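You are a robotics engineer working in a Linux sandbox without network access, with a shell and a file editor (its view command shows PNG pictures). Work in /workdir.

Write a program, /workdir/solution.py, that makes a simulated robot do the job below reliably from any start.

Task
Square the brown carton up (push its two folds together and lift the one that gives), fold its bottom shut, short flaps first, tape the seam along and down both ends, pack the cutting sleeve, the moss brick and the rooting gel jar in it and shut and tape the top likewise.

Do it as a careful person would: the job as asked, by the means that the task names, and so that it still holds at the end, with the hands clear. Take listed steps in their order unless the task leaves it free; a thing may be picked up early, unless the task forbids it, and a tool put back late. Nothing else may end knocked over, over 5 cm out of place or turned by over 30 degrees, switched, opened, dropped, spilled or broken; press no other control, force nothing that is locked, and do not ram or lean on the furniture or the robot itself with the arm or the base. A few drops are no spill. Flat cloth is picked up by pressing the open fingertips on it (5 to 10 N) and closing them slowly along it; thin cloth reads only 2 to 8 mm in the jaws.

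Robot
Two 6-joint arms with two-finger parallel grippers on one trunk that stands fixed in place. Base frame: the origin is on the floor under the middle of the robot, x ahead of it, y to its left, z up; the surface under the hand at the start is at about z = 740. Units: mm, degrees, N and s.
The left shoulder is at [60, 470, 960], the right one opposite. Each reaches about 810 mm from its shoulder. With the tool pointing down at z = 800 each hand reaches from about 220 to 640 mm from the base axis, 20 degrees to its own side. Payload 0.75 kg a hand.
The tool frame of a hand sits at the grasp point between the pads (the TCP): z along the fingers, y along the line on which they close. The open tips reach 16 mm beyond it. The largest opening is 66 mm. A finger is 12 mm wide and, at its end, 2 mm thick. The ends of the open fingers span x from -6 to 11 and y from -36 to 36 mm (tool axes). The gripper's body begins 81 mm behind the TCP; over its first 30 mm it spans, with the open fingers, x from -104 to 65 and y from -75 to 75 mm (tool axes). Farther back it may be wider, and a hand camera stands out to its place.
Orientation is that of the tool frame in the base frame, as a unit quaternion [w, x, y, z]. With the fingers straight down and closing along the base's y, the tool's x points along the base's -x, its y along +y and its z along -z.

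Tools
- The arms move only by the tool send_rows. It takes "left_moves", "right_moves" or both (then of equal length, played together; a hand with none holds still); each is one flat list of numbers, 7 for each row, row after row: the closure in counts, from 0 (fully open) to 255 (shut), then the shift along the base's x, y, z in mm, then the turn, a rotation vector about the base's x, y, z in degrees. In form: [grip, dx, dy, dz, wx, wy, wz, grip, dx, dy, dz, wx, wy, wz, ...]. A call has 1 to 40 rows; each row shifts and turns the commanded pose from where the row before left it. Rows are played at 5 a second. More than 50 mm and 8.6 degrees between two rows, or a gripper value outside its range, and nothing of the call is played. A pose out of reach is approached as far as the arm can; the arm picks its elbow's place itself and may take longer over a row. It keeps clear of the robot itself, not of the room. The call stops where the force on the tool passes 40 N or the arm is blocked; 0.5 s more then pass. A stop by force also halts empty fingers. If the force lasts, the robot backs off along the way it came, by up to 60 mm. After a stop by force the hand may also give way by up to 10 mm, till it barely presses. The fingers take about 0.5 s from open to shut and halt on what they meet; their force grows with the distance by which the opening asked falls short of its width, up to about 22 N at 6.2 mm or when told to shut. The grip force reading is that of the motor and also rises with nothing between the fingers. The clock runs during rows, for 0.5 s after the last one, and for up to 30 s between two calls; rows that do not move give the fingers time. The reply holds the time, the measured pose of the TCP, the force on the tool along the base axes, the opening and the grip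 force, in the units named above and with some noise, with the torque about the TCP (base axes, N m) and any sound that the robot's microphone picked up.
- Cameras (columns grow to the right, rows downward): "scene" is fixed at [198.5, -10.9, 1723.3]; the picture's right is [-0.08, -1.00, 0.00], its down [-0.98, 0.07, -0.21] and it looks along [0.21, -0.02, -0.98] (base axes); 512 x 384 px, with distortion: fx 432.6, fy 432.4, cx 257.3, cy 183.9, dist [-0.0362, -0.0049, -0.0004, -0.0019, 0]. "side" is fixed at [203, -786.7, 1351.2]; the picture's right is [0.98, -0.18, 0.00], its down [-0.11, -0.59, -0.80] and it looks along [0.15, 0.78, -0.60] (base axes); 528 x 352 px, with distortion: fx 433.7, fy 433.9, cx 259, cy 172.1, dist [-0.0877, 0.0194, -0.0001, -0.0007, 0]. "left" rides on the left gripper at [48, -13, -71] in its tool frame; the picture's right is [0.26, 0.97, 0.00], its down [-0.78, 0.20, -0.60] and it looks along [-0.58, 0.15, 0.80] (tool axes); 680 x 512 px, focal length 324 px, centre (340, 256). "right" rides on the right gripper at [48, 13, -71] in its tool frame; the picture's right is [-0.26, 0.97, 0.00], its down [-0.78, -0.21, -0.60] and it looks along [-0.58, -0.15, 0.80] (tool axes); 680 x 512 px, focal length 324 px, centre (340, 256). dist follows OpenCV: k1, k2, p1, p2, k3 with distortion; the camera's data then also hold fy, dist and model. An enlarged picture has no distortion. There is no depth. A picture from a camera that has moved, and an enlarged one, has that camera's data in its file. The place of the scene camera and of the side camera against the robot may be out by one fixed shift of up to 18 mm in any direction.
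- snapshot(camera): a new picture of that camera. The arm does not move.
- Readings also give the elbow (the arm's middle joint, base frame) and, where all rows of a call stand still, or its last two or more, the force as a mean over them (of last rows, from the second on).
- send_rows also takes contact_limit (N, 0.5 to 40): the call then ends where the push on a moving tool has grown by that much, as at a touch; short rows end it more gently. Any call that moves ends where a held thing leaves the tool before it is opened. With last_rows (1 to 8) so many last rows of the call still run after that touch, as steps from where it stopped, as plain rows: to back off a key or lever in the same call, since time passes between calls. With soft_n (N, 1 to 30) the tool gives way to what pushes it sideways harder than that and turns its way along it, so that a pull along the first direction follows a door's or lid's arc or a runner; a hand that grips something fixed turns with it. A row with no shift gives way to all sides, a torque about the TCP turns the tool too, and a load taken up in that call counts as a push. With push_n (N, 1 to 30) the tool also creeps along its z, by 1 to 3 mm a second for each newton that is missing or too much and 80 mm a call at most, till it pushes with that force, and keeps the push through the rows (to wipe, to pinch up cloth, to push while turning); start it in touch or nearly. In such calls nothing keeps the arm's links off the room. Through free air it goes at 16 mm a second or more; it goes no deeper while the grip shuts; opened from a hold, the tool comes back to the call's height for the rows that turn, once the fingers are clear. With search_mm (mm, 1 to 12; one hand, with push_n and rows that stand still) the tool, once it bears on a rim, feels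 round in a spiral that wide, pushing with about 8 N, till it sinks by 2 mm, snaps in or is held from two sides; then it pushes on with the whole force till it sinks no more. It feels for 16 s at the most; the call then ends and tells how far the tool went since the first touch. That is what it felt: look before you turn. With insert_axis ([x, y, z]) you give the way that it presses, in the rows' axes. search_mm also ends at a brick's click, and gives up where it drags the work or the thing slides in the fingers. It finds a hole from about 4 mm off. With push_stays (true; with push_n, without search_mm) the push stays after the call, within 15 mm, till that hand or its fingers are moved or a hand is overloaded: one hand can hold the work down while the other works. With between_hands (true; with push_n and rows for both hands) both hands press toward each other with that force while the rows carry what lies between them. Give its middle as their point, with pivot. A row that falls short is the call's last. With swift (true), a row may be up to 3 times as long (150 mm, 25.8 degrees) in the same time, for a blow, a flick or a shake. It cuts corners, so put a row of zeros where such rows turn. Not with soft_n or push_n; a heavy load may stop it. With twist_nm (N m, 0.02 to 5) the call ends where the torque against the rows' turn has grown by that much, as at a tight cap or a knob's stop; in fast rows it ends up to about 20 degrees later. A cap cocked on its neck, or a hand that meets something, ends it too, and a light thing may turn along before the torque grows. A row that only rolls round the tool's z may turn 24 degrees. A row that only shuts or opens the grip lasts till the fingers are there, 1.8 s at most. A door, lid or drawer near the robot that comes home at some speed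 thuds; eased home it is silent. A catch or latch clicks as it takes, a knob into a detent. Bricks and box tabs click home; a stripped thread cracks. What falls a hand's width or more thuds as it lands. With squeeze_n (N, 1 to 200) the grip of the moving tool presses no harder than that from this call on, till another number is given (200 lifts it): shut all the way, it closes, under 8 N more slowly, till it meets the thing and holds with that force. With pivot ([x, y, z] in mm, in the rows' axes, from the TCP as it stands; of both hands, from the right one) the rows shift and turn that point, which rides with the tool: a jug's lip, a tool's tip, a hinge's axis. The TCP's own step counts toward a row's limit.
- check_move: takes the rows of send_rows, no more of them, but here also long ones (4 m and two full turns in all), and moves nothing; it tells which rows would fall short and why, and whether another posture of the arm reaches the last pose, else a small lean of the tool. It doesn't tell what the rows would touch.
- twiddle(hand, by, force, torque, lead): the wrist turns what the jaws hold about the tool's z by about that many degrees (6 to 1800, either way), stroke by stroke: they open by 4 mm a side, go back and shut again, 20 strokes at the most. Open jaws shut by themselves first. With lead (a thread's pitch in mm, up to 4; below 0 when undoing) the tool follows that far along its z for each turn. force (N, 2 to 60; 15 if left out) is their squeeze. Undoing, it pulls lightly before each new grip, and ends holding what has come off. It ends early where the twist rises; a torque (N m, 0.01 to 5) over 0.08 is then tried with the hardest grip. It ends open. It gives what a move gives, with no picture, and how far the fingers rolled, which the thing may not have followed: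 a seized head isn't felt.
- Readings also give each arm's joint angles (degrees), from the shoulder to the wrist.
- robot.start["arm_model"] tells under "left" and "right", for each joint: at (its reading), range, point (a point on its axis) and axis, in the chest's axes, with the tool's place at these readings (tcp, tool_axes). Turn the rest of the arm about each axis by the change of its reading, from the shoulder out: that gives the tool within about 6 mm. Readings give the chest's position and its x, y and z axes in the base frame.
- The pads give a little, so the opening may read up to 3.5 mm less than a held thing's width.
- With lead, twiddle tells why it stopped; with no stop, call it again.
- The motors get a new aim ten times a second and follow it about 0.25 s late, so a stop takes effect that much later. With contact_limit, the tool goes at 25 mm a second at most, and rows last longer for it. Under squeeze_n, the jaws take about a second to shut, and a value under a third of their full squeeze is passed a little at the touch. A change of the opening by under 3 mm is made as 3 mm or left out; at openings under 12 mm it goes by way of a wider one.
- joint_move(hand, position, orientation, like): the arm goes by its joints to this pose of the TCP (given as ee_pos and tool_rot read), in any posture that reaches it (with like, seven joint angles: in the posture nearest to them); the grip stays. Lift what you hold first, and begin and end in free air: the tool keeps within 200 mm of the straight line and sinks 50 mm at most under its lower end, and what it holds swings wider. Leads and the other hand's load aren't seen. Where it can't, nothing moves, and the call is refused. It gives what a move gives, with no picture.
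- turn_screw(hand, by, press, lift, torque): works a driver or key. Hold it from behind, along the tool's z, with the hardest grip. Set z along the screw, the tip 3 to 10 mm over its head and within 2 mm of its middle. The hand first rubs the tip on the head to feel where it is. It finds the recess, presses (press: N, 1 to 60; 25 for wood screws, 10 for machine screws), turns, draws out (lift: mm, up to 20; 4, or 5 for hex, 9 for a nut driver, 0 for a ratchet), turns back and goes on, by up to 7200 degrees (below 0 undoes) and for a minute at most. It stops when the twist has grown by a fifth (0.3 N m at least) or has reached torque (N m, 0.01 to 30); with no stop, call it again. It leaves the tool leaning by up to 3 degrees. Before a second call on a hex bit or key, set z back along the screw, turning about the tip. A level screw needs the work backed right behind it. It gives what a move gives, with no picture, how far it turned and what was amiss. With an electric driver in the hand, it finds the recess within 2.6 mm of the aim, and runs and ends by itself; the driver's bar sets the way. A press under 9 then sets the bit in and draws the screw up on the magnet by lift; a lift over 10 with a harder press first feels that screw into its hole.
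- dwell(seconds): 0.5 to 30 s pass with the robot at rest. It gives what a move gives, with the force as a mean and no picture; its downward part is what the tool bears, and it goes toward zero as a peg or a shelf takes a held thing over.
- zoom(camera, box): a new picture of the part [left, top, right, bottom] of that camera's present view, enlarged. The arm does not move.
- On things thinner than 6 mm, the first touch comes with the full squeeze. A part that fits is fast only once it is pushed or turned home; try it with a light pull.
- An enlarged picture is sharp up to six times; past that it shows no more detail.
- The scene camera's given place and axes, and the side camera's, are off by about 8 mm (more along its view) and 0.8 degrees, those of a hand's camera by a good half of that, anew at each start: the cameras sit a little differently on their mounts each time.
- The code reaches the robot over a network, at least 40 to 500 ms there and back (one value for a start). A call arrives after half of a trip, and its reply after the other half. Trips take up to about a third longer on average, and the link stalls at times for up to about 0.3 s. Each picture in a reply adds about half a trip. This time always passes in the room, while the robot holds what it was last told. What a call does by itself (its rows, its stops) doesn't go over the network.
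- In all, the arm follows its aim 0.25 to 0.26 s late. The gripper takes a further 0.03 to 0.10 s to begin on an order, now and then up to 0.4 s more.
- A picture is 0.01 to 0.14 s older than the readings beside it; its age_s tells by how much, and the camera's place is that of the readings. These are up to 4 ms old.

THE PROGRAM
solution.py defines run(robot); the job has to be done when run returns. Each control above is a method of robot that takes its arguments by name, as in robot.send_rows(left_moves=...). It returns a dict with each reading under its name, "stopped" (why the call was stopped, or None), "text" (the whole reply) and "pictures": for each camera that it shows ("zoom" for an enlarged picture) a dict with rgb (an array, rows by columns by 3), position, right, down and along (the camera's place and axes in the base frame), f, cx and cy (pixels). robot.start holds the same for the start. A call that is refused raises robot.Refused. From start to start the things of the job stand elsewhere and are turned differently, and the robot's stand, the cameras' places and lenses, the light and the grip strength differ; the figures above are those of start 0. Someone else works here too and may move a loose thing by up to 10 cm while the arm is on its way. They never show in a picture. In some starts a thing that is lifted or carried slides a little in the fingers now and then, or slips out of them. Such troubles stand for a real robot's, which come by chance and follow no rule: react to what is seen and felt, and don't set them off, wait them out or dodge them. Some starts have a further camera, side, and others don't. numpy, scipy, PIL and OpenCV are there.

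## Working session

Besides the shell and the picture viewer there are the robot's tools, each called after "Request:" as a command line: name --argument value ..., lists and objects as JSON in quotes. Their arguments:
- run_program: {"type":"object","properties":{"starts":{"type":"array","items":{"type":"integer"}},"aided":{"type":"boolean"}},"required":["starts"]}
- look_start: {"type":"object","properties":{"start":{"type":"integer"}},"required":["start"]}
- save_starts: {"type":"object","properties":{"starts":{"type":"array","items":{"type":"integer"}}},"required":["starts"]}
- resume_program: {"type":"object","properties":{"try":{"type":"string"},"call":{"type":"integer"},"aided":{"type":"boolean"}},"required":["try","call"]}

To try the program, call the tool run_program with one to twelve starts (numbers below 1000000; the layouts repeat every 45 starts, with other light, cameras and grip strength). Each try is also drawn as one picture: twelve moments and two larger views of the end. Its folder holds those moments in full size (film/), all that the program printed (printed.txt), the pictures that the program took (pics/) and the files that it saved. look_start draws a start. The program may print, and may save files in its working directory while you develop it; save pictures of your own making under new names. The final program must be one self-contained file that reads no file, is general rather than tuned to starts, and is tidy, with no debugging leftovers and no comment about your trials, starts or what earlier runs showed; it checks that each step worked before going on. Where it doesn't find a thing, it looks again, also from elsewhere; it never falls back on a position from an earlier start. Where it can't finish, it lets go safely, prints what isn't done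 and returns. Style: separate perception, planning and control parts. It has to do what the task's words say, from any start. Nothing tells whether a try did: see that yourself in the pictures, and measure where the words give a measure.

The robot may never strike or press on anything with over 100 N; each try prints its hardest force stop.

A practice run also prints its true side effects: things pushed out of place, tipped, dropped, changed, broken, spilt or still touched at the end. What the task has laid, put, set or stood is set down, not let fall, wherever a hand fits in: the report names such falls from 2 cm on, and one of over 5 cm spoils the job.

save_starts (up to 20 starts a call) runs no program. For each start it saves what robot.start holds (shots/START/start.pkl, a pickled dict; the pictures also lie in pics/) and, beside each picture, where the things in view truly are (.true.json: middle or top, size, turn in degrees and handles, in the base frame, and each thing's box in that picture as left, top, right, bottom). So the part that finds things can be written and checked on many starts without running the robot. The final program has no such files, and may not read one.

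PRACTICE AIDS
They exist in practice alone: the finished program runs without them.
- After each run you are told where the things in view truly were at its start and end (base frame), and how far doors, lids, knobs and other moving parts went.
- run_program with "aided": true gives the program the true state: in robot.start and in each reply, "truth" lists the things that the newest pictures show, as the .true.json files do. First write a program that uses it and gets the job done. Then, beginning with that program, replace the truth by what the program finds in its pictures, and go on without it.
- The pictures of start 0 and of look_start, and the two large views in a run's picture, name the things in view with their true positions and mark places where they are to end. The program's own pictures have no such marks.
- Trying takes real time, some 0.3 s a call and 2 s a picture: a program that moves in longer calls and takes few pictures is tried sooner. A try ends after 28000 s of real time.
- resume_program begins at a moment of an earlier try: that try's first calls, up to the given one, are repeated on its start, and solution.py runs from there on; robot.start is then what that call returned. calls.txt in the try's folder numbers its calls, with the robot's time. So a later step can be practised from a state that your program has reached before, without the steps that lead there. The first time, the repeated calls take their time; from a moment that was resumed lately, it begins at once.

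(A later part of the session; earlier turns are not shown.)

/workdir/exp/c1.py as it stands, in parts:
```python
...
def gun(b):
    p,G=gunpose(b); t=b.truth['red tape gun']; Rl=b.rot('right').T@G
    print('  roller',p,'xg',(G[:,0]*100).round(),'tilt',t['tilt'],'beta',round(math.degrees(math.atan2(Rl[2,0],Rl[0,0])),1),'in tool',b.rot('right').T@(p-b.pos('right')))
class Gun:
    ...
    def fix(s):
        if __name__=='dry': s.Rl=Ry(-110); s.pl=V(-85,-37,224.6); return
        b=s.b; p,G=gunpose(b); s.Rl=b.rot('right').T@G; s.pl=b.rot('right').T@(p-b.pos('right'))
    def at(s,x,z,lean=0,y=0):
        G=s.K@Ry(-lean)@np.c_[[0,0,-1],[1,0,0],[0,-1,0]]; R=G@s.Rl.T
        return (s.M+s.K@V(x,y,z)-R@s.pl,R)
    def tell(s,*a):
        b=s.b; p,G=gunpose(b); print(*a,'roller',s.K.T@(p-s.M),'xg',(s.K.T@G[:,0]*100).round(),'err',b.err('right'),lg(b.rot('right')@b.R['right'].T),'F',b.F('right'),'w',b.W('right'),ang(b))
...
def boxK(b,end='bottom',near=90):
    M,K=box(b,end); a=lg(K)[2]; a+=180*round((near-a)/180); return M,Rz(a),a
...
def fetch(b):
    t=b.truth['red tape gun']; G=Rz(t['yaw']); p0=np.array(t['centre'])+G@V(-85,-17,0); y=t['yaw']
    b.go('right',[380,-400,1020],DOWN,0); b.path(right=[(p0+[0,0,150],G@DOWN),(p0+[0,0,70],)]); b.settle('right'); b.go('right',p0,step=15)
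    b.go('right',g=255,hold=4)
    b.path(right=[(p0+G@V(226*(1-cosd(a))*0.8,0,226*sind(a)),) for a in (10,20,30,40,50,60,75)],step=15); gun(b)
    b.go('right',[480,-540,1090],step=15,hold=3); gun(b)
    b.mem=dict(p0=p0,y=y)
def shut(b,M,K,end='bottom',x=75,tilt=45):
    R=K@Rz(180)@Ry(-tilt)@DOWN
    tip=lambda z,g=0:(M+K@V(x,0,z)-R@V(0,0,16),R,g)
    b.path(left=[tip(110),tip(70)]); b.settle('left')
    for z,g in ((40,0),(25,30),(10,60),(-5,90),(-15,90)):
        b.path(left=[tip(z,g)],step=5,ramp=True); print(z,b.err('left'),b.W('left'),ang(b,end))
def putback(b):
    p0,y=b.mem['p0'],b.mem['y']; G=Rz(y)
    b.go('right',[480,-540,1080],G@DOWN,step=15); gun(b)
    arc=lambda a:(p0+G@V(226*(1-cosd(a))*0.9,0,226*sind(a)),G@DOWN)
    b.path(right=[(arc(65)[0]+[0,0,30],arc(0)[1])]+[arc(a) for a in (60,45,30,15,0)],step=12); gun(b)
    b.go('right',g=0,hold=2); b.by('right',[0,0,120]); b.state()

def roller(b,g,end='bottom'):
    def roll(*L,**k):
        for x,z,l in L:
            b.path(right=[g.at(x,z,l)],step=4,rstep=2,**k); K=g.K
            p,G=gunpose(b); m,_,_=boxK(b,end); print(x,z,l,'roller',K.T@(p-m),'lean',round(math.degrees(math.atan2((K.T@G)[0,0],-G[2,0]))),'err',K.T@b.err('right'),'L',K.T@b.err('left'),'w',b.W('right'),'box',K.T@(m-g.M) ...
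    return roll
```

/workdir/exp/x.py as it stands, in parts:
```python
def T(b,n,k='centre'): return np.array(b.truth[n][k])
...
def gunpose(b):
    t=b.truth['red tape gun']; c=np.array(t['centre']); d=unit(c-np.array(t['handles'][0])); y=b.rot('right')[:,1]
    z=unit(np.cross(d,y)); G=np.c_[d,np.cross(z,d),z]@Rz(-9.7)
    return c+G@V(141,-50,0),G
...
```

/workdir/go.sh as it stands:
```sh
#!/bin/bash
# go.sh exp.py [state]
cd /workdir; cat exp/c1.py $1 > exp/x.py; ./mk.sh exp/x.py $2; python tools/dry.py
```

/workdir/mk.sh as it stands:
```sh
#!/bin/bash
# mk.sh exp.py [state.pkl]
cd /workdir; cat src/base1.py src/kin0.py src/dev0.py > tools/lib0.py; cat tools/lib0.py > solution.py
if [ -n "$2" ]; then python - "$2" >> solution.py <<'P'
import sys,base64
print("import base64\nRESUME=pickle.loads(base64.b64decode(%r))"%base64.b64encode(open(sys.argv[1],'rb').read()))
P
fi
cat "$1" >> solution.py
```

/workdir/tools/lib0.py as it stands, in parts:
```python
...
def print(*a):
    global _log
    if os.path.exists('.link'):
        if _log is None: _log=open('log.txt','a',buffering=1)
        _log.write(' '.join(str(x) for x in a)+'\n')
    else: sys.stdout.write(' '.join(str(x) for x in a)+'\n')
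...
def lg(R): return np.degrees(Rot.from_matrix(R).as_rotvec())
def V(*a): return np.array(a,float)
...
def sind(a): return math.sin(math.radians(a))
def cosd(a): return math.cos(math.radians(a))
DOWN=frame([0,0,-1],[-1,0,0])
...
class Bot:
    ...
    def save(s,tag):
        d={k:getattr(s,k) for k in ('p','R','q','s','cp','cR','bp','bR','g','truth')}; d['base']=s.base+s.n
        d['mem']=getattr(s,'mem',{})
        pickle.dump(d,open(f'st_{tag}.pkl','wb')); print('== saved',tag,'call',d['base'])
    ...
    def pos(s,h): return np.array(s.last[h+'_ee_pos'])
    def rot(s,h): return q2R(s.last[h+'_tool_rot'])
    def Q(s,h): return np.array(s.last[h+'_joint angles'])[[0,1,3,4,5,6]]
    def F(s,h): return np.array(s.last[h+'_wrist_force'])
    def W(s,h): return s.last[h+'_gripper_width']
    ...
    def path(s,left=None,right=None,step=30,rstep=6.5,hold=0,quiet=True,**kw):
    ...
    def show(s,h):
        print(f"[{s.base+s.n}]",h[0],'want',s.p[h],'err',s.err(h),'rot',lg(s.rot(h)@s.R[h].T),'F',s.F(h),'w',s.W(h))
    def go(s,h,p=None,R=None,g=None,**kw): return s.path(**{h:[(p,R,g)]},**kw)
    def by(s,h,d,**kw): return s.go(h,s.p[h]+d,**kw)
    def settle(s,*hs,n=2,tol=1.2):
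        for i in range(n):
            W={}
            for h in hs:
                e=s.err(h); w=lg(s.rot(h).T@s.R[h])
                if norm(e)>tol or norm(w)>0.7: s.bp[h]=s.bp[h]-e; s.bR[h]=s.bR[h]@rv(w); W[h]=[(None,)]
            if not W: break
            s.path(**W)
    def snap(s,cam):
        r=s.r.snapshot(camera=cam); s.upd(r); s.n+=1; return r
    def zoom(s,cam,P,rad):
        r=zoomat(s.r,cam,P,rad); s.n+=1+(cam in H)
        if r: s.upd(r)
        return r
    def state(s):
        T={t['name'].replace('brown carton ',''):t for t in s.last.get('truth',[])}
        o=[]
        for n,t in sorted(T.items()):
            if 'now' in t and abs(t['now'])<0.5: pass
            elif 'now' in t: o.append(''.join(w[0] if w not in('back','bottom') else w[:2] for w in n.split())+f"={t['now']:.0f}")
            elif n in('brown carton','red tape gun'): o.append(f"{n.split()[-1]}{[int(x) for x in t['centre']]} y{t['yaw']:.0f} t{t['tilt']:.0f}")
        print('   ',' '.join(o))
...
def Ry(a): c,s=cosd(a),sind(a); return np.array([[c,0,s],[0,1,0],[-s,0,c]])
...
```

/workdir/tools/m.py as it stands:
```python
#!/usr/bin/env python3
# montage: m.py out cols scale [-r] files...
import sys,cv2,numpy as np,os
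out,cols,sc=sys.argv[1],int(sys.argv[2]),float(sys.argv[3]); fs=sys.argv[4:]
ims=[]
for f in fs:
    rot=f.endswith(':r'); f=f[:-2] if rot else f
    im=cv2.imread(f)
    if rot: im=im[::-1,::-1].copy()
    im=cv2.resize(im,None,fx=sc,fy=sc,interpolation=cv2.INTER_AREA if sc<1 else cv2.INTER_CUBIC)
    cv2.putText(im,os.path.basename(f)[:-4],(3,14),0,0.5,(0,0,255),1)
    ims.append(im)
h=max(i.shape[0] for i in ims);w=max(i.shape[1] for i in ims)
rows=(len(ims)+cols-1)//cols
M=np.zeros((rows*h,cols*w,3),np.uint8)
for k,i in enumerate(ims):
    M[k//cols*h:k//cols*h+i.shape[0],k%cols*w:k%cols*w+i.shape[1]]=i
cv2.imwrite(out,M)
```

```bash
cd /workdir; R=$(ls -d runs/* | sort -V | tail -1); cut -c1-200 $R/log.txt; tools/m.py view/a.png 4 0.65 $(ls $R/pics/*zoom.png) $(ls $R/pics/*left.png | tail -2)
```

```text
    babof=90 batf=1 baw=91 carton[259, -73, 866] y-92 t90 fbof=89 ftf=-0 lbof=91 lw=89 gun[515, -525, 986] y-5 t72 rbof=99 rw=89
above [26.4  3.5 76.  44.9 98.2 28.7] roller [ 2.9  4.1 30.5] xg [ 57.   2. -82.] err [ 0.7  0.3 -0.3] [-0.5  0.2  0.1] F [ -9.1  -4.  -11.1] w 22.6 ([89.2, 90.4, 91.1, 98.9], [259.0, -73.0, 866.0], -
== saved above call 157
SOUND heard: rip
25 0 40 roller [42.2 -2.1 14.2] lean 44 err [ 1.5 -0.4  3.8] L [-4.8 -3.9 19. ] w 21.8 box [0. 0. 0.] [90.3, 90.7]
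-20 0 40 roller [ 1.1  0.2 14.1] lean 45 err [ 2.6 -1.2  1.7] L [-4.8 -3.9 19. ] w 21.8 box [0. 0. 0.] [90.3, 90.7]
SOUND heard: snap
-100 0 45 roller [-80.8  -0.7  16. ] lean 50 err [ 2.  -1.3  1.1] L [-4.8 -3.9 19. ] w 21.8 box [0. 0. 0.] [90.0, 90.7]
== saved edge call 162
-112 6 55 roller [-98.8   0.3  21.3] lean 59 err [ 0.7 -0.1  0.8] L [-4.8 -3.9 19. ] w 21.8 box [0. 0. 0.] [89.9, 90.7]
-118 8 70 roller [-107.5   -0.8   29.6] lean 74 err [1.  0.4 1. ] L [-4.8 -3.9 19. ] w 21.8 box [0. 0. 0.] [89.8, 90.7]
-118 8 87 roller [-112.1   -0.8   35.5] lean 92 err [2.4 2.1 1.9] L [-4.8 -3.9 19. ] w 22.0 box [0. 0. 0.] [89.8, 90.7]
-117 0 87 roller [-112.6   -1.5   26.1] lean 91 err [1.2 1.1 2.1] L [-4.8 -3.9 19. ] w 22.0 box [0. 0. 0.] [89.8, 90.7]
-116 -10 87 roller [-111.1   -4.3   17.5] lean 92 err [1.9 1.  1.8] L [-4.8 -3.9 19. ] w 22.0 box [0. 0. 0.] [89.8, 90.7]
-116 -25 87 roller [-109.4   -3.    15.4] lean 94 err [2.3 1.1 4.8] L [-4.8 -3.9 19. ] w 21.8 box [0. 0. 0.] [89.8, 90.7]
SOUND heard: rip
-116 -50 87 roller [-110.    -3.5   15.4] lean 100 err [ 2.2 -0.7  5.9] L [-4.8 -3.9 19. ] w 22.5 box [0. 0. 0.] [89.8, 90.7]
== saved down call 171
-135 -50 87 roller [-132.9   -0.3  -38.9] lean 88 err [2.1 0.9 2.1] L [-4.8 -3.9 19. ] w 23.1 box [0. 0. 0.] [89.8, 90.7]
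-140 -55 65 roller [-137.9    4.   -50.7] lean 65 err [ 0.5  0.2 -1.6] L [-4.8 -3.9 19. ] w 23.0 box [0. 0. 0.] [89.8, 90.7]
-140 -60 45 roller [-138.2    6.1  -58.9] lean 45 err [-0.3  0.5 -2.3] L [-4.8 -3.9 19. ] w 23.0 box [0. 0. 0.] [89.8, 90.7]
-180 -50 55 roller [-178.4    5.8  -45.1] lean 55 err [0.6 2.6 0.3] L [-4.9 -3.9 19. ] w 23.0 box [0. 0. 0.] [89.8, 90.7]
SOUND heard: snap
```

View /workdir/view/a.png

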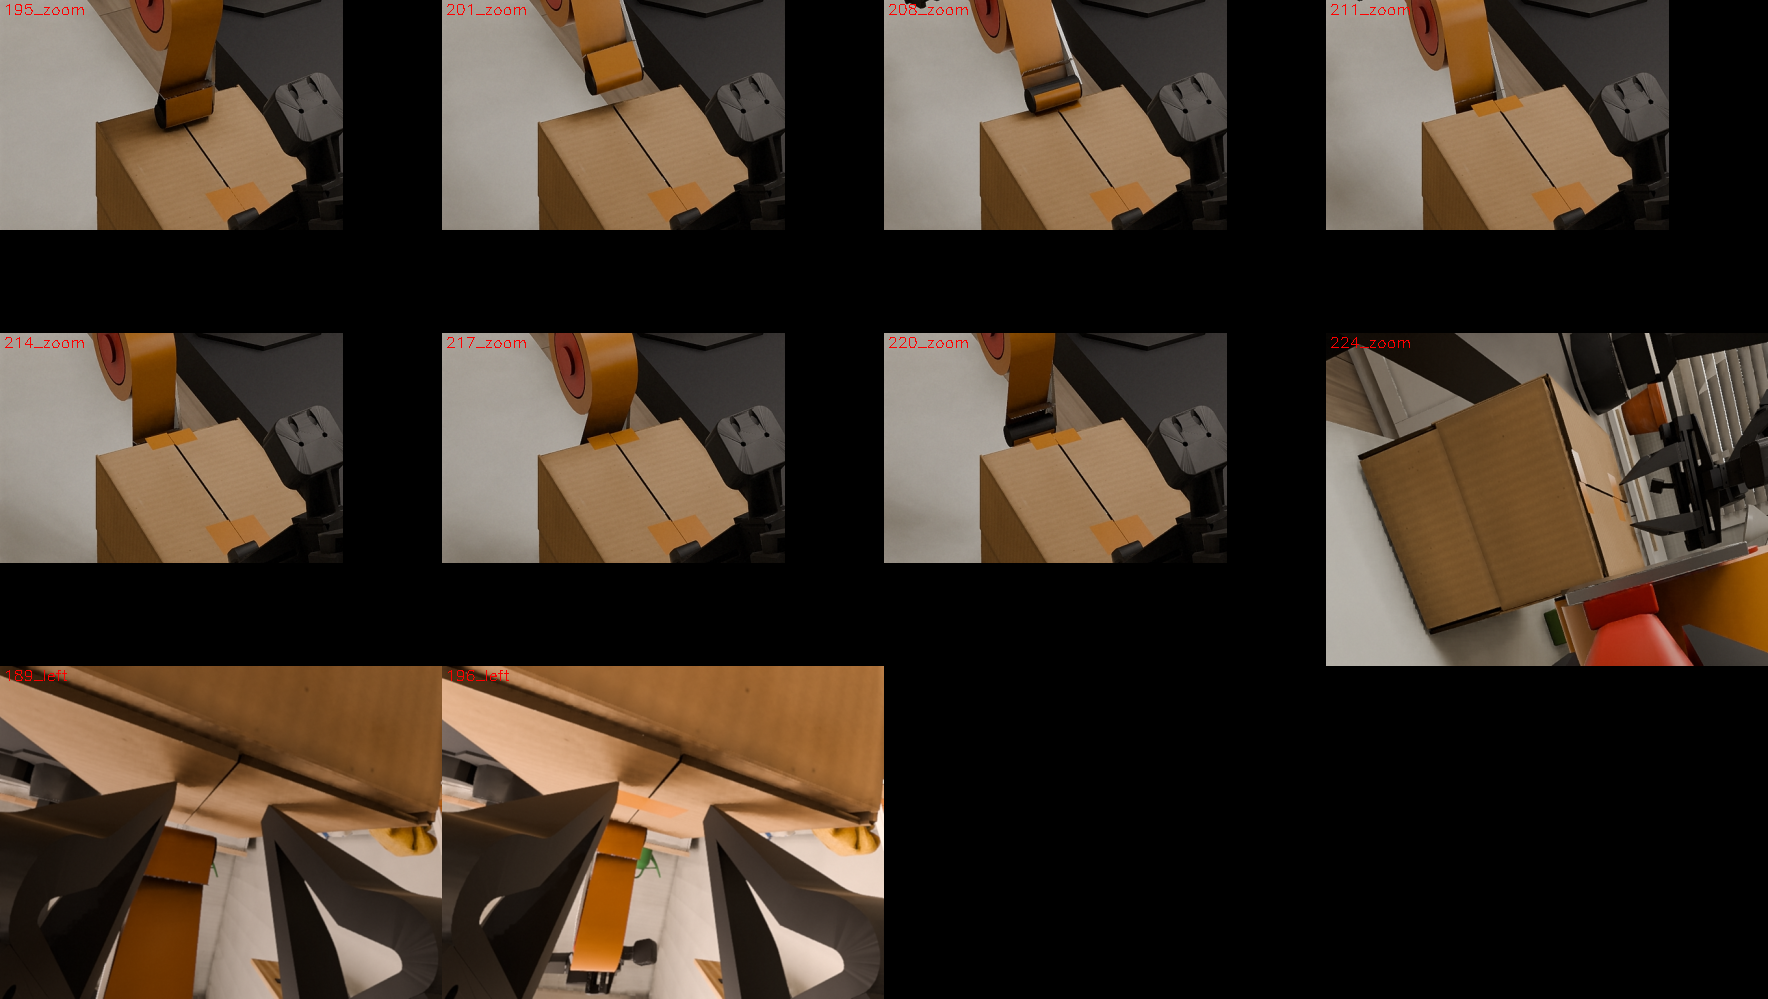

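```bash
cd /workdir
sed -i 's/s.Rl=Ry(-110); s.pl=V(-85,-37,224.6)/s.Rl=Ry(-82); s.pl=V(33,-35,238)/' exp/c1.py
cat > exp/e29.py <<'E'
def run(robot):
    b=Bot(robot); b.snap('scene'); b.state()
    b.go('right',[480,-500,1090],Ry(-29)@DOWN,rstep=3,hold=3); gun(b); b.go('right',R=Ry(-8)@DOWN,rstep=3,hold=2); gun(b); b.snap('right')
    M,K,a=boxK(b); g=Gun(b,M,K); roll=roller(b,g)
    b.path(right=[g.at(-180,20,22,-80),g.at(-100,45,22),g.at(-20,40,22)],step=15); b.settle('right'); g.fix(); g.tell('above',b.Q('right')); b.snap('left'); b.snap('right'); b.save('above')
    def look(): b.zoom('side',M+K@V(-70,0,0),110)
    roll((0,30,22),(0,3,22),(-50,3,22),(-100,3,22),(-122,3,22)); look(); b.save('edge')
    roll((-135,10,30),(-138,0,60),(-138,-15,96)); g.fix(); b.snap('left'); b.snap('right')
    roll((-138,-15,96),(-115,-15,96),(-115,-5,96),(-115,6,96)); look()
    roll((-138,6,96),(-138,-15,96),(-115,-15,96),(-115,-30,92),(-115,-45,88)); b.save('down')
    roll((-140,-45,88),(-170,-30,88),(-190,-30,88),(-210,-30,88),(-230,-30,88))
    b.path(right=[g.at(-200,-10,80,-110)],step=15); b.zoom('right',M+K@V(-113,0,-30),130)
E
./go.sh exp/e29.py runs/047_start43/st_gun.pkl
```

```text
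dry ok
```

Request:
resume_program --try "047_start43" --call 153 --aided true

```text
start 43: the program crashed; ended at 367 s after 22 calls; force stops 0; side effects: swap carton back bottom is still touched; picture: runs/049_start43/film.png
truly, at the start (base frame, mm): brown carton middle [430.0, -145.0, 742.0], turned -90.0 degrees; cutting sleeve middle [560.0, 120.0, 759.0], turned -90.0 degrees; brown carton inside top [385.0, -145.0, 818.0], turned -90.0 degrees; moss brick middle [460.0, 120.0, 756.0], turned -90.0 degrees; rooting gel jar middle [360.0, 120.0, 760.0], turned -90.0 degrees; brown carton front bottom flap middle [341.0, -145.0, 742.0], turned to 0.0 degrees (shut 90.0, open 0.0); brown carton left bottom flap middle [345.0, -110.0, 748.0], turned to 0.0 degrees (shut 90.0, open 0.0); brown carton back bottom flap middle [341.0, -295.0, 751.0], turned to 0.0 degrees (shut 90.0, open 0.0); brown carton left wall middle [430.0, -110.0, 748.0], turned to 2.0 degrees (shut 90.0, open 0.0); brown carton back wall middle [430.0, -295.0, 751.0], turned to 178.0 degrees (shut 90.0, open 0.0); brown carton front top flap middle [519.0, -145.0, 742.0], turned to 0.0 degrees (shut 90.0, open 0.0); brown carton left top flap middle [515.0, -110.0, 748.0], turned to 0.0 degrees (shut 90.0, open 0.0); brown carton back top flap middle [519.0, -295.0, 751.0], turned to 0.0 degrees (shut 90.0, open 0.0); red tape gun middle [470.0, -560.0, 769.0], turned 0.0 degrees
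truly, at the end (base frame, mm): brown carton middle [257.0, -40.0, 866.0], turned -94.0 degrees; cutting sleeve middle [560.0, 120.0, 759.0], turned -90.0 degrees; brown carton inside top [334.0, -45.0, 911.0], turned -94.0 degrees; moss brick middle [465.0, 140.0, 756.0], turned -91.0 degrees; rooting gel jar middle [360.0, 120.0, 760.0], turned -90.0 degrees; brown carton left bottom flap middle [338.0, 27.0, 911.0], turned to 93.9 degrees (shut 90.0, open 0.0); brown carton back bottom flap middle [372.0, -51.0, 917.0], turned to 90.7 degrees (shut 90.0, open 0.0); brown carton front bottom flap middle [295.0, -42.0, 917.0], turned to 90.4 degrees (shut 90.0, open 0.0); brown carton left wall middle [342.0, 65.0, 866.0], turned to 88.6 degrees (shut 90.0, open 0.0); brown carton back wall middle [410.0, -54.0, 866.0], turned to 91.4 degrees (shut 90.0, open 0.0); brown carton right bottom flap middle [329.0, -121.0, 907.0], turned to 99.0 degrees (shut 90.0, open 0.0); brown carton left top flap middle [342.0, 65.0, 782.0], turned to 0.2 degrees (shut 90.0, open 0.0); brown carton right wall middle [326.0, -158.0, 866.0], turned to 88.6 degrees (shut 90.0, open 0.0); brown carton back top flap middle [409.0, -54.0, 778.0], turned to 1.1 degrees (shut 90.0, open 0.0); brown carton front top flap middle [257.0, -40.0, 778.0], turned to -0.3 degrees (shut 90.0, open 0.0); red tape gun middle [318.0, -274.0, 827.0], turned -99.0 degrees
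truly, parts that move: brown carton front bottom flap turns from 90 (shut) to 0 (open) degrees: 0 at the start, 0 to 90.5 on the way, 90.4 at the end; brown carton left bottom flap turns from 90 (shut) to 0 (open) degrees: 0 at the start, 0 to 94.1 on the way, 93.9 at the end; brown carton back bottom flap turns from 90 (shut) to 0 (open) degrees: 0 at the start, 0 to 90.7 on the way, 90.7 at the end; brown carton left wall turns from 90 (shut) to 0 (open) degrees: 2 at the start, 2 to 88.6 on the way, 88.6 at the end; brown carton back wall turns from 90 (shut) to 0 (open) degrees: 178 at the start, 91.4 to 178 on the way, 91.4 at the end; brown carton front top flap turns from 90 (shut) to 0 (open) degrees: 0 at the start, -0.5 to 0 on the way, -0.3 at the end; brown carton left top flap turns from 90 (shut) to 0 (open) degrees: 0 at the start, 0 to 0.2 on the way, 0.2 at the end; brown carton back top flap turns from 90 (shut) to 0 (open) degrees: 0 at the start, 0 to 1.1 on the way, 1.1 at the end
Traceback (most recent call last):
  File "solution.py", line 266, in run
    roll((-138,-15,96),(-115,-15,96),(-115,-5,96),(-115,6,96)); look()
    ~~~~^^^^^^^^^^^^^^^^^^^^^^^^^^^^^^^^^^^^^^^^^^^^^^^^^^^^^^
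  File "solution.py", line 255, in roll
    b.path(right=[g.at(x,z,l)],step=4,rstep=2,**k); K=g.K
    ~~~~~~^^^^^^^^^^^^^^^^^^^^^^^^^^^^^^^^^^^^^^^^
  File "solution.py", line 82, in path
    rr={h:s.aim(h,p+d*k/n,rv(w*k/n)@R) for h,(p,R,d,w,g0,g) in seg.items()}
          ~~~~~^^^^^^^^^^^^^^^^^^^^^^^
  File "solution.py", line 65, in aim
    if (q<QLO).any() or (q>QHI).any(): raise RuntimeError(f'limit {h} {p} {q}')
                                       ^^^^^^^^^^^^^^^^^^^^^^^^^^^^^^^^^^^^^^^^
RuntimeError: limit right [ 306.8 -431.2 1044.6] [ 28.  -55.1 148.5 -38.2  40.1 175.9]
```

```bash
cd /workdir; R=$(ls -d runs/* | sort -V | tail -1); cut -c1-170 $R/log.txt; tools/m.py view/a.png 4 0.6 $(ls $R/pics/*zoom.png) $(ls $R/pics/*left.png | tail -2) $(ls $R/pics/*right.png | tail -4| head -3)
```

```text
    babof=90 batf=1 baw=91 carton[259, -73, 866] y-92 t90 fbof=89 ftf=-0 lbof=91 lw=89 gun[502, -523, 981] y-6 t81 rbof=99
  roller [ 559.9 -528.2  845.1] xg [ 29.   2. -96.] tilt 74 beta 79.2 in tool [ 38.  -29.  245.2]
  roller [ 471.7 -533.1  840.4] xg [  -6.   -0. -100.] tilt 94 beta 79.0 in tool [ 37.6 -32.9 242.3]
above [47.5 -1.1 68.3  5.2 89.2 52.7] roller [-26.   -4.7  35.5] xg [ 36.  -1. -93.] err [ 0.3  1.3 -1.4] [-0.1  0.  -0.2] F [6.9 9.1 4.4] w 21.8 ([89.2, 90.4, 91.1, 98.9
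== saved above call 162
0 30 22 roller [-1.1  2.2 30.5] lean 22 err [-0.6  0.8  0.5] L [-5.  -3.9 19.4] w 21.8 box [0. 0. 0.] [89.2, 90.4]
SOUND heard: rip
0 3 22 roller [ 4.4  1.3 13.7] lean 23 err [-0.7  2.5  9.1] L [-4.8 -3.9 19.1] w 21.8 box [0. 0. 0.] [90.4, 90.7]
SOUND heard: rip, rip
-50 3 22 roller [-39.4  -0.8  13.9] lean 24 err [2.  2.3 8. ] L [-4.8 -3.9 19. ] w 21.8 box [0. 0. 0.] [90.5, 90.7]
SOUND heard: rip, rip
-100 3 22 roller [-89.5   1.2  13.9] lean 24 err [1.1 1.7 7.7] L [-4.8 -3.9 19. ] w 21.8 box [0. 0. 0.] [90.5, 90.7]
-122 3 22 roller [-117.6   -1.1    8.7] lean 23 err [-2.   0.9  3.9] L [-4.8 -3.9 19. ] w 21.8 box [0. 0. 0.] [90.5, 90.7]
== saved edge call 168
-135 10 30 roller [-135.9   -0.2    9.8] lean 30 err [-1.7 -2.5 -0.1] L [-4.8 -3.9 19. ] w 21.7 box [0. 0. 0.] [90.5, 90.7]
[170] r want [ 313.5 -407.9 1072.8] err [ 0.6 31.9 30.1] rot [-8.6  0.5  0.1] F [-2.6 -0.8 -2.9] w 0.0
STOPPED stopped in row 25 (right hand): the held thing left the tool; the commanded pose is now the measured one
SOUND heard: snap, thud
-138 0 60 roller [-351.   -18.9 -170. ] lean -40 err [0. 0. 0.] L [-6.  -3.9 19.9] w 0.0 box [29.4  3.5  0. ] [90.5, 90.7]
-138 -15 96 roller [-233.3    8.2 -239.5] lean -22 err [ 1.5  3.1 15.9] L [-5.1 -3.6 19.6] w 0.0 box [29.4  3.5  0. ] [90.4, 90.7]
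```

View /workdir/view/a.png

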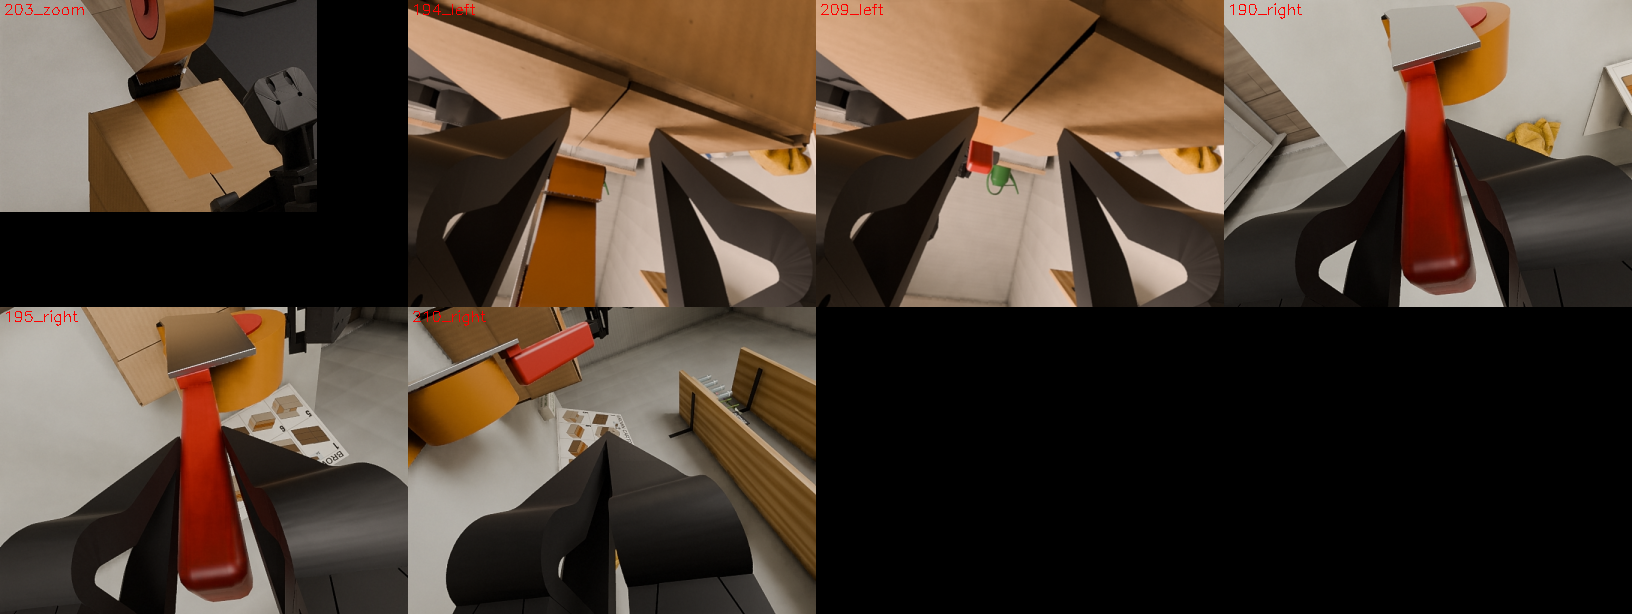

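```bash
cd /workdir; cat > exp/e30.py <<'E'
def run(robot):
    b=Bot(robot); b.snap('scene'); b.state()
    M,K,a=boxK(b); g=Gun(b,M,K)
    def t(*a):
        p,G=gunpose(b); Rl=b.rot('right').T@G
        print(*a,'t',b.last.get('time_s'),'tcp in gun',G.T@(b.pos('right')-p),'Rl',lg(Rl@Ry(90).T@Ry(180)),'w',b.W('right'),b.last['right_grip_force'],'F',b.F('right'),'T',np.array(b.last['right_ft_torque'])*10)
    t('start')
    for x,z,l in [(-135,10,30)]+[(-138,0,l) for l in range(35,100,5)]:
        r=b.path(right=[g.at(x,z,l)],step=4,rstep=2); t(l)
        if r['stopped']: print(r['text']); break
E
./go.sh exp/e30.py runs/049_start43/st_edge.pkl
```

```text
dry ok
```

Request:
resume_program --try "049_start43" --call 168 --aided true

```text
start 43: the program ran to its end; ended at 373 s after 15 calls; force stops 0; side effects: swap carton back bottom is still touched; tape gun is still touched; picture: runs/050_start43/film.png
truly, at the start (base frame, mm): brown carton middle [430.0, -145.0, 742.0], turned -90.0 degrees; cutting sleeve middle [560.0, 120.0, 759.0], turned -90.0 degrees; brown carton inside top [385.0, -145.0, 818.0], turned -90.0 degrees; moss brick middle [460.0, 120.0, 756.0], turned -90.0 degrees; rooting gel jar middle [360.0, 120.0, 760.0], turned -90.0 degrees; brown carton front bottom flap middle [341.0, -145.0, 742.0], turned to 0.0 degrees (shut 90.0, open 0.0); brown carton left bottom flap middle [345.0, -110.0, 748.0], turned to 0.0 degrees (shut 90.0, open 0.0); brown carton back bottom flap middle [341.0, -295.0, 751.0], turned to 0.0 degrees (shut 90.0, open 0.0); brown carton left wall middle [430.0, -110.0, 748.0], turned to 2.0 degrees (shut 90.0, open 0.0); brown carton back wall middle [430.0, -295.0, 751.0],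 turned to 178.0 degrees (shut 90.0, open 0.0); brown carton front top flap middle [519.0, -145.0, 742.0], turned to 0.0 degrees (shut 90.0, open 0.0); brown carton left top flap middle [515.0, -110.0, 748.0], turned to 0.0 degrees (shut 90.0, open 0.0); brown carton back top flap middle [519.0, -295.0, 751.0], turned to 0.0 degrees (shut 90.0, open 0.0); red tape gun middle [470.0, -560.0, 769.0], turned 0.0 degrees
truly, at the end (base frame, mm): brown carton middle [259.0, -73.0, 866.0], turned -92.0 degrees; cutting sleeve middle [560.0, 120.0, 759.0], turned -90.0 degrees; brown carton inside top [336.0, -75.0, 911.0], turned -92.0 degrees; moss brick middle [465.0, 140.0, 756.0], turned -91.0 degrees; rooting gel jar middle [360.0, 120.0, 760.0], turned -90.0 degrees; brown carton left bottom flap middle [337.0, -3.0, 910.0], turned to 94.1 degrees (shut 90.0, open 0.0); brown carton left wall middle [339.0, 35.0, 866.0], turned to 88.6 degrees (shut 90.0, open 0.0); brown carton back bottom flap middle [374.0, -79.0, 917.0], turned to 90.7 degrees (shut 90.0, open 0.0); brown carton front bottom flap middle [297.0, -74.0, 917.0], turned to 90.2 degrees (shut 90.0, open 0.0); red tape gun middle [327.0, -361.0, 961.0], turned 87.0 degrees; brown carton back wall middle [413.0, -80.0, 866.0], turned to 91.4 degrees (shut 90.0, open 0.0); brown carton right bottom flap middle [335.0, -151.0, 907.0], turned to 98.9 degrees (shut 90.0, open 0.0); brown carton left top flap middle [339.0, 35.0, 782.0], turned to 0.1 degrees (shut 90.0, open 0.0); brown carton back top flap middle [412.0, -80.0, 778.0], turned to 0.9 degrees (shut 90.0, open 0.0); brown carton front top flap middle [259.0, -73.0, 778.0], turned to -0.4 degrees (shut 90.0, open 0.0); brown carton right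 wall middle [333.0, -188.0, 866.0], turned to 88.6 degrees (shut 90.0, open 0.0)
truly, parts that move: brown carton front bottom flap turns from 90 (shut) to 0 (open) degrees: 0 at the start, 0 to 90.3 on the way, 90.2 at the end; brown carton left bottom flap turns from 90 (shut) to 0 (open) degrees: 0 at the start, 0 to 94.1 on the way, 94.1 at the end; brown carton back bottom flap turns from 90 (shut) to 0 (open) degrees: 0 at the start, 0 to 90.7 on the way, 90.7 at the end; brown carton left wall turns from 90 (shut) to 0 (open) degrees: 2 at the start, 2 to 88.6 on the way, 88.6 at the end; brown carton back wall turns from 90 (shut) to 0 (open) degrees: 178 at the start, 91.4 to 178 on the way, 91.4 at the end; brown carton front top flap turns from 90 (shut) to 0 (open) degrees: 0 at the start, -0.5 to 0 on the way, -0.4 at the end; brown carton left top flap turns from 90 (shut) to 0 (open) degrees: 0 at the start, 0 to 0.1 on the way, 0.1 at the end; brown carton back top flap turns from 90 (shut) to 0 (open) degrees: 0 at the start, 0 to 0.9 on the way, 0.9 at the end
```

```bash
cd /workdir; R=$(ls -d runs/* | sort -V | tail -1); cut -c1-200 $R/log.txt | head -40
```

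```text
    babof=91 batf=1 baw=91 carton[259, -73, 866] y-92 t90 fbof=90 ftf=-0 lbof=94 lw=89 gun[328, -205, 1074] y93 t93 rbof=99
start t 346.1 tcp in gun [-244.6   37.6  -11.3] Rl [ 0.4 12.1 -0. ] w 21.8 20.8 F [4.4 4.2 0.5] T [-0.9 -0.7 -0.5]
30 t 349.3 tcp in gun [-245.1   36.6   -9.8] Rl [ 0.5 11.8 -0.1] w 21.7 20.8 F [6.7 2.5 2.1] T [-4.7  1.5  0.1]
35 t 351.4 tcp in gun [-245.3   35.7  -10.3] Rl [ 0.3 12.6 -0. ] w 21.7 20.8 F [7.8 1.4 1.2] T [-5.1  1.8  0.2]
40 t 353.3 tcp in gun [-245.1   35.4   -9.6] Rl [ 0.5 12.7 -0.1] w 21.8 20.9 F [7.9 1.1 0.1] T [-5.2 -1.  -1.4]
45 t 355.1 tcp in gun [-245.3   34.6   -9.9] Rl [ 0.4 12.4 -0. ] w 21.8 20.9 F [ 7.6  0.4 -0.3] T [-5.4 -0.4 -1.5]
50 t 356.9 tcp in gun [-245.2   34.3   -9.2] Rl [ 0.4 12.4 -0. ] w 21.8 21.1 F [ 0.9  0.6 -0.5] T [-6.3  0.3 -1.4]
55 t 358.7 tcp in gun [-245.5   34.3   -9.6] Rl [-0.3 12.3  0. ] w 21.8 21.0 F [ 1.7  1.3 -0.5] T [-6.9  0.2 -1.3]
60 t 360.5 tcp in gun [-245.5   33.4   -9.5] Rl [ 0.1 12.  -0. ] w 21.8 20.3 F [ 0.5  0.4 -0.4] T [-6.8  0.9 -1.4]
65 t 362.3 tcp in gun [-246.3   32.4  -10. ] Rl [ 0.6 11.8 -0.1] w 22.0 20.7 F [ 0.7  0.9 -1.3] T [-7.3  1.  -1.2]
70 t 364.1 tcp in gun [-245.6   31.8  -10.1] Rl [ 1.  11.8 -0.1] w 22.1 21.4 F [ 0.8  0.3 -1.3] T [-7.3  0.8 -0.7]
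75 t 365.9 tcp in gun [-244.5   30.7  -10.5] Rl [ 3.5 11.9 -0.4] w 22.8 21.5 F [ 1.2  0.2 -1. ] T [-7.4  1.2 -0.4]
80 t 367.7 tcp in gun [-244.4   30.6  -10.2] Rl [ 3.7 11.2 -0.4] w 22.8 20.7 F [ 2.  -0.8 -0.1] T [-7.7  1.5 -0.7]
85 t 369.5 tcp in gun [-244.1   30.2  -11.1] Rl [ 3.9 11.4 -0.4] w 22.8 20.9 F [ 0.9 -0.4 -1. ] T [-6.8  1.5 -0.2]
90 t 371.3 tcp in gun [-244.8   29.8  -11.7] Rl [ 3.5 11.5 -0.4] w 22.8 21.1 F [-2.5  3.5 -1.9] T [-7.1  1.6 -0.2]
95 t 373.1 tcp in gun [-244.8   29.5  -11.5] Rl [ 3.7 11.4 -0.4] w 22.8 20.3 F [-3.9  3.4 -0.5] T [-7.1  1.1 -0.2]
```

```bash
cd /workdir
python - <<'P'
s=open('/workdir/exp/c1.py').read()
s=s.replace("G@V(-85,-17,0)","G@V(-75,-17,11)").replace("226*","216*")
s=s.replace("    b.mem=dict(p0=p0,y=y)\ndef shut","    b.go('right',[480,-500,1090],Ry(-29)@DOWN,rstep=3,hold=3); gun(b); b.go('right',R=Ry(-8)@DOWN,rstep=3,hold=2); gun(b)\n    b.mem=dict(p0=p0,y=y)\ndef shut")
s=s.replace("    b.go('right',[480,-540,1080],G@DOWN,step=15); gun(b)\n    arc=lambda a:(p0+G@V(216*(1-cosd(a))*0.9,0,216*sind(a)),G@DOWN)\n    b.path(right=[(arc(65)[0]+[0,0,30],arc(0)[1])]+[arc(a) for a in (60,45,30,15,0)],step=12); gun(b)",
"    arc=lambda a,t=0:(p0+G@V(216*(1-cosd(a))*0.9,0,216*sind(a)-14*sind(t))-G@Ry(-t)@DOWN@V(0,0,14)+V(0,0,-14),G@Ry(-t)@DOWN)\n    b.go('right',[480,-500,1090],G@Ry(-29)@DOWN,step=15); gun(b)\n    b.path(right=[(arc(68,29)[0]+[0,0,40],arc(68,29)[1])]+[arc(a,a*0.4) for a in (68,60,45,30,15,0)],step=12); gun(b); b.show('right')")
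open('/workdir/exp/c1.py','w').write(s)
P
cat > exp/e31.py <<'E'
def strip(b,end='bottom'):
    M,K,a=boxK(b,end); g=Gun(b,M,K); roll=roller(b,g,end)
    b.path(right=[g.at(-180,20,22,-80),g.at(-100,45,22),g.at(-20,40,22)],step=15); b.settle('right'); g.fix(); g.tell('above',b.Q('right')); b.snap('left'); b.snap('right'); b.save('above')
    roll((5,30,22),(5,3,22),(-100,3,22),(-122,3,22)); b.save('edge')
    roll((-135,10,30),(-138,0,60),(-138,-15,96)); g.fix(); b.snap('left'); b.snap('right')
    roll((-138,-15,96),(-115,-15,96),(-115,-5,96),(-115,6,96))
    roll((-138,6,96),(-138,-15,96),(-115,-15,96),(-115,-30,92),(-115,-45,88)); b.save('down')
    roll((-140,-45,88),(-170,-30,88),(-200,-30,88),(-230,-30,88))
    b.path(right=[g.at(-200,-10,80,-110)],step=15); b.zoom('right',M+K@V(-113,0,-30),130)
def run(robot):
    b=Bot(robot); b.snap('scene'); b.state()
    M,K,a=boxK(b); shut(b,M,K,x=85,tilt=40); fetch(b); b.save('gun')
    strip(b); putback(b); b.by('left',[0,30,80],step=10); b.snap('scene'); b.state(); b.save('half')
E
./go.sh exp/e31.py runs/047_start43/st_along.pkl
```

```text
dry ok
```

Request:
resume_program --try "047_start43" --call 136 --aided true

```text
start 43: the program ran to its end; ended at 403 s after 53 calls; force stops 0; side effects: none; picture: runs/051_start43/film.png
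truly, at the start (base frame, mm): brown carton middle [430.0, -145.0, 742.0], turned -90.0 degrees; cutting sleeve middle [560.0, 120.0, 759.0], turned -90.0 degrees; brown carton inside top [385.0, -145.0, 818.0], turned -90.0 degrees; moss brick middle [460.0, 120.0, 756.0], turned -90.0 degrees; rooting gel jar middle [360.0, 120.0, 760.0], turned -90.0 degrees; brown carton front bottom flap middle [341.0, -145.0, 742.0], turned to 0.0 degrees (shut 90.0, open 0.0); brown carton left bottom flap middle [345.0, -110.0, 748.0], turned to 0.0 degrees (shut 90.0, open 0.0); brown carton back bottom flap middle [341.0, -295.0, 751.0], turned to 0.0 degrees (shut 90.0, open 0.0); brown carton left wall middle [430.0, -110.0, 748.0], turned to 2.0 degrees (shut 90.0, open 0.0); brown carton back wall middle [430.0, -295.0, 751.0], turned to 178.0 degrees (shut 90.0, open 0.0); brown carton front top flap middle [519.0, -145.0, 742.0], turned to 0.0 degrees (shut 90.0, open 0.0); brown carton left top flap middle [515.0, -110.0, 748.0], turned to 0.0 degrees (shut 90.0, open 0.0); brown carton back top flap middle [519.0, -295.0, 751.0], turned to 0.0 degrees (shut 90.0, open 0.0); red tape gun middle [470.0, -560.0, 769.0], turned 0.0 degrees
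truly, at the end (base frame, mm): brown carton middle [261.0, -69.0, 866.0], turned -90.0 degrees; cutting sleeve middle [560.0, 120.0, 759.0], turned -90.0 degrees; brown carton inside top [337.0, -69.0, 911.0], turned -90.0 degrees; moss brick middle [465.0, 140.0, 756.0], turned -91.0 degrees; rooting gel jar middle [360.0, 120.0, 760.0], turned -90.0 degrees; brown carton left bottom flap middle [337.0, 3.0, 911.0], turned to 94.1 degrees (shut 90.0, open 0.0); brown carton left wall middle [338.0, 41.0, 866.0], turned to 88.5 degrees (shut 90.0, open 0.0); brown carton front bottom flap middle [299.0, -69.0, 917.0], turned to 90.4 degrees (shut 90.0, open 0.0); brown carton back bottom flap middle [376.0, -73.0, 917.0], turned to 90.7 degrees (shut 90.0, open 0.0); red tape gun middle [468.0, -563.0, 769.0], turned -1.0 degrees; brown carton back wall middle [414.0, -73.0, 866.0], turned to 91.5 degrees (shut 90.0, open 0.0); brown carton right bottom flap middle [338.0, -145.0, 907.0], turned to 99.0 degrees (shut 90.0, open 0.0); brown carton left top flap middle [338.0, 41.0, 782.0], turned to 0.1 degrees (shut 90.0, open 0.0); brown carton front top flap middle [261.0, -69.0, 778.0], turned to 1.1 degrees (shut 90.0, open 0.0); brown carton back top flap middle [413.0, -73.0, 778.0], turned to 1.1 degrees (shut 90.0, open 0.0); brown carton right wall middle [337.0, -183.0, 866.0], turned to 88.5 degrees (shut 90.0, open 0.0)
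truly, parts that move: brown carton front bottom flap turns from 90 (shut) to 0 (open) degrees: 0 at the start, 0 to 90.5 on the way, 90.4 at the end; brown carton left bottom flap turns from 90 (shut) to 0 (open) degrees: 0 at the start, 0 to 94.2 on the way, 94.1 at the end; brown carton back bottom flap turns from 90 (shut) to 0 (open) degrees: 0 at the start, 0 to 90.7 on the way, 90.7 at the end; brown carton left wall turns from 90 (shut) to 0 (open) degrees: 2 at the start, 2 to 89.9 on the way, 88.5 at the end; brown carton back wall turns from 90 (shut) to 0 (open) degrees: 178 at the start, 90.1 to 178 on the way, 91.5 at the end; brown carton front top flap turns from 90 (shut) to 0 (open) degrees: 0 at the start, -4.5 to 1.1 on the way, 1.1 at the end; brown carton left top flap turns from 90 (shut) to 0 (open) degrees: 0 at the start, 0 to 0.1 on the way, 0.1 at the end; brown carton back top flap turns from 90 (shut) to 0 (open) degrees: 0 at the start, 0 to 6.5 on the way, 1.1 at the end
```

```bash
cd /workdir; R=$(ls -d runs/* | sort -V | tail -1); cut -c1-150 $R/log.txt; tools/m.py view/a.png 3 0.6 $(ls $R/pics/*zoom.png) $(ls $R/pics/*left.png | tail -2) $(ls $R/pics/*right.png | tail -3| head -2) $(ls $R/pics/*scene.png | tail -1)
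```

```text
    babof=52 batf=1 baw=91 carton[258, -73, 866] y-91 t90 fbof=50 ftf=-0 lbof=88 lw=89 gun[470, -560, 769] y0 t0 rbof=99
40 [-0.2 -0.3 -0.5] 66.0 ([50.5, 52.5, 88.1, 99.0], [258.0, -73.0, 866.0], -91.0)
25 [-0.1 -1.4  3.9] 58.6 ([61.4, 63.2, 88.5, 99.0], [258.0, -73.0, 866.0], -91.0)
10 [-0.4 -1.4  7.7] 49.8 ([74.2, 75.9, 89.1, 99.0], [258.0, -73.0, 866.0], -91.0)
-5 [ 0.3 -2.1  9.6] 42.2 ([88.0, 90.0, 89.7, 99.0], [258.0, -73.0, 866.0], -91.0)
-15 [ 1.8 -3.6 19. ] 42.2 ([89.1, 90.3, 90.0, 99.0], [260.0, -75.0, 866.0], -91.0)
  roller [ 617.7 -609.2  774.3] xg [ 45.  -0. -89.] tilt 63 beta 118.1 in tool [-101.6  -33.1  205.9]
  roller [ 575.8 -574.7  870.9] xg [ 44.  -1. -90.] tilt 64 beta 117.6 in tool [-99.9 -34.9 206.5]
  roller [ 586.1 -527.   869.8] xg [ 46.   2. -89.] tilt 63 beta 89.8 in tool [  4.  -30.2 235.3]
  roller [ 506.2 -533.   853.2] xg [ 13.  -0. -99.] tilt 83 beta 90.3 in tool [  1.6 -33.2 233.1]
== saved gun call 152
above [40.8  6.7 59.9 16.5 98.5 46.5] roller [-26.2  -1.9  36.5] xg [ 36.  -0. -93.] err [ 0.5  0.7 -1. ] [-0.3  0.2 -0.2] F [ 1.6  1.  -7.7] w 21.8 (
== saved above call 157
5 30 22 roller [ 4.9 -0.7 31.5] lean 22 err [-0.4 -0.   1.8] L [-3.6 -2.3 18.5] w 21.8 box [0. 0. 0.] [89.6, 90.7]
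SOUND heard: rip
5 3 22 roller [ 7.1 -4.1 13.7] lean 23 err [-0.7  1.4 10.2] L [-3.6 -2.4 18.5] w 21.8 box [0. 0. 0.] [90.5, 90.7]
SOUND heard: rip, rip, rip
-100 3 22 roller [-88.5   0.5  13.9] lean 24 err [2.6 2.8 8.4] L [-3.7 -2.4 18.5] w 21.8 box [0. 0. 0.] [90.5, 90.7]
SOUND heard: rip
-122 3 22 roller [-115.6    2.     9.7] lean 23 err [0.2 1.5 5.4] L [-3.7 -2.4 18.5] w 21.8 box [0. 0. 0.] [90.5, 90.7]
== saved edge call 161
-135 10 30 roller [-133.9    2.9   11. ] lean 30 err [-1.2 -1.4 -0.2] L [-3.7 -2.4 18.5] w 21.8 box [0. 0. 0.] [90.5, 90.7]
-138 0 60 roller [-134.1    3.8    7.4] lean 61 err [-0.6  2.7  1.9] L [-3.7 -2.4 18.5] w 21.8 box [0. 0. 0.] [90.5, 90.7]
-138 -15 96 roller [-138.6   -1.7   -0.9] lean 97 err [0.3 1.8 3. ] L [-3.8 -2.4 18.5] w 21.8 box [0. 0. 0.] [90.5, 90.7]
-138 -15 96 roller [-136.3   -0.1   -7.4] lean 97 err [0.5 1.7 2.8] L [-3.8 -2.4 18.5] w 21.8 box [0. 0. 0.] [90.4, 90.7]
SOUND heard: rip
-115 -15 96 roller [-126.2   -3.8  -10.9] lean 97 err [-8.2  0.3  2.9] L [-0.5 -7.  18.2] w 21.8 box [ 3.6 -4.9  2. ] [90.4, 90.7]
-115 -5 96 roller [-125.9   -1.8   -9.8] lean 95 err [-7.  -0.4  1.6] L [ 0.2 -7.7 18.4] w 22.4 box [ 4.1 -5.4  2. ] [90.4, 90.7]
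-115 6 96 roller [-125.7   -2.9   -9. ] lean 92 err [-5.2  0.3  1.2] L [ 0.1 -7.6 18.5] w 22.8 box [ 4.1 -5.4  2. ] [90.4, 90.7]
-138 6 96 roller [-139.    -3.8   -8.5] lean 92 err [0.4 2.3 2.5] L [-3.7 -2.3 18.4] w 22.8 box [0. 0. 0.] [90.4, 90.7]
-138 -15 96 roller [-140.5   -6.   -30.9] lean 91 err [0.1 2.  2.6] L [-3.7 -2.3 18.4] w 22.8 box [0. 0. 0.] [90.4, 90.7]
SOUND heard: rip
-115 -15 96 roller [-126.1   -5.1  -31.5] lean 92 err [-7.   0.7  1.7] L [-1.9 -5.  18.5] w 22.9 box [ 2.1 -3.   1. ] [90.4, 90.7]
SOUND heard: rip
-115 -30 92 roller [-126.3   -6.2  -46.9] lean 88 err [-5.4 -0.4  1.6] L [-1.7 -5.3 18.5] w 22.9 box [ 2.5 -2.5  1. ] [90.4, 90.7]
-115 -45 88 roller [-125.2   -5.5  -60.7] lean 84 err [-4.9 -0.   1.3] L [-2.4 -4.7 18.5] w 22.9 box [ 1.5 -2.   1. ] [90.4, 90.7]
== saved down call 176
-140 -45 88 roller [-144.2   -2.7  -58.7] lean 84 err [0.7 2.7 2.3] L [-3.4 -2.9 18.4] w 22.9 box [0.5 0.  0. ] [90.4, 90.7]
-170 -30 88 roller [-173.2   -1.6  -45.7] lean 84 err [1.2 2.9 0.9] L [-3.4 -3.  18.3] w 22.9 box [0.5 0.  0. ] [90.4, 90.7]
-200 -30 88 roller [-205.8   -1.   -45. ] lean 83 err [-0.1  2.4  2.9] L [-3.4 -3.  18.3] w 22.9 box [0.5 0.  0. ] [90.4, 90.7]
SOUND heard: snap
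-230 -30 88 roller [-234.8   -1.5  -46.1] lean 83 err [0.2 1.8 2. ] L [-3.4 -3.  18.3] w 22.9 box [0.5 0.  0. ] [90.4, 90.7]
  roller [ 537.  -523.9  855.6] xg [ 25.   4. -97.] tilt 76 beta 76.4 in tool [ 55.8 -28.5 228.9]
  roller [ 609.4 -611.5  770.3] xg [100.  -1.  -1.] tilt 1 beta 178.3 in tool [-216.1  -36.3   17.1]
[185] r want [ 395. -577.  780.] err [-2.2 -0.2  4.5] rot [ 0.9 -0.9  0.5] F [-7.   2.   1.8] w 21.8
    babof=91 batf=3 baw=92 carton[261, -74, 866] y-92 t90 fbof=90 ftf=-1 lbof=94 lw=88 gun[468, -563, 769] y-1 t0 rbof=99 rw=88
    babof=91 batf=1 baw=92 carton[261, -69, 866] y-90 t90 fbof=90 ftf=1 lbof=94 lw=88 gun[468, -563, 769] y-1 t0 rbof=99 rw=88
== saved half call 189
```

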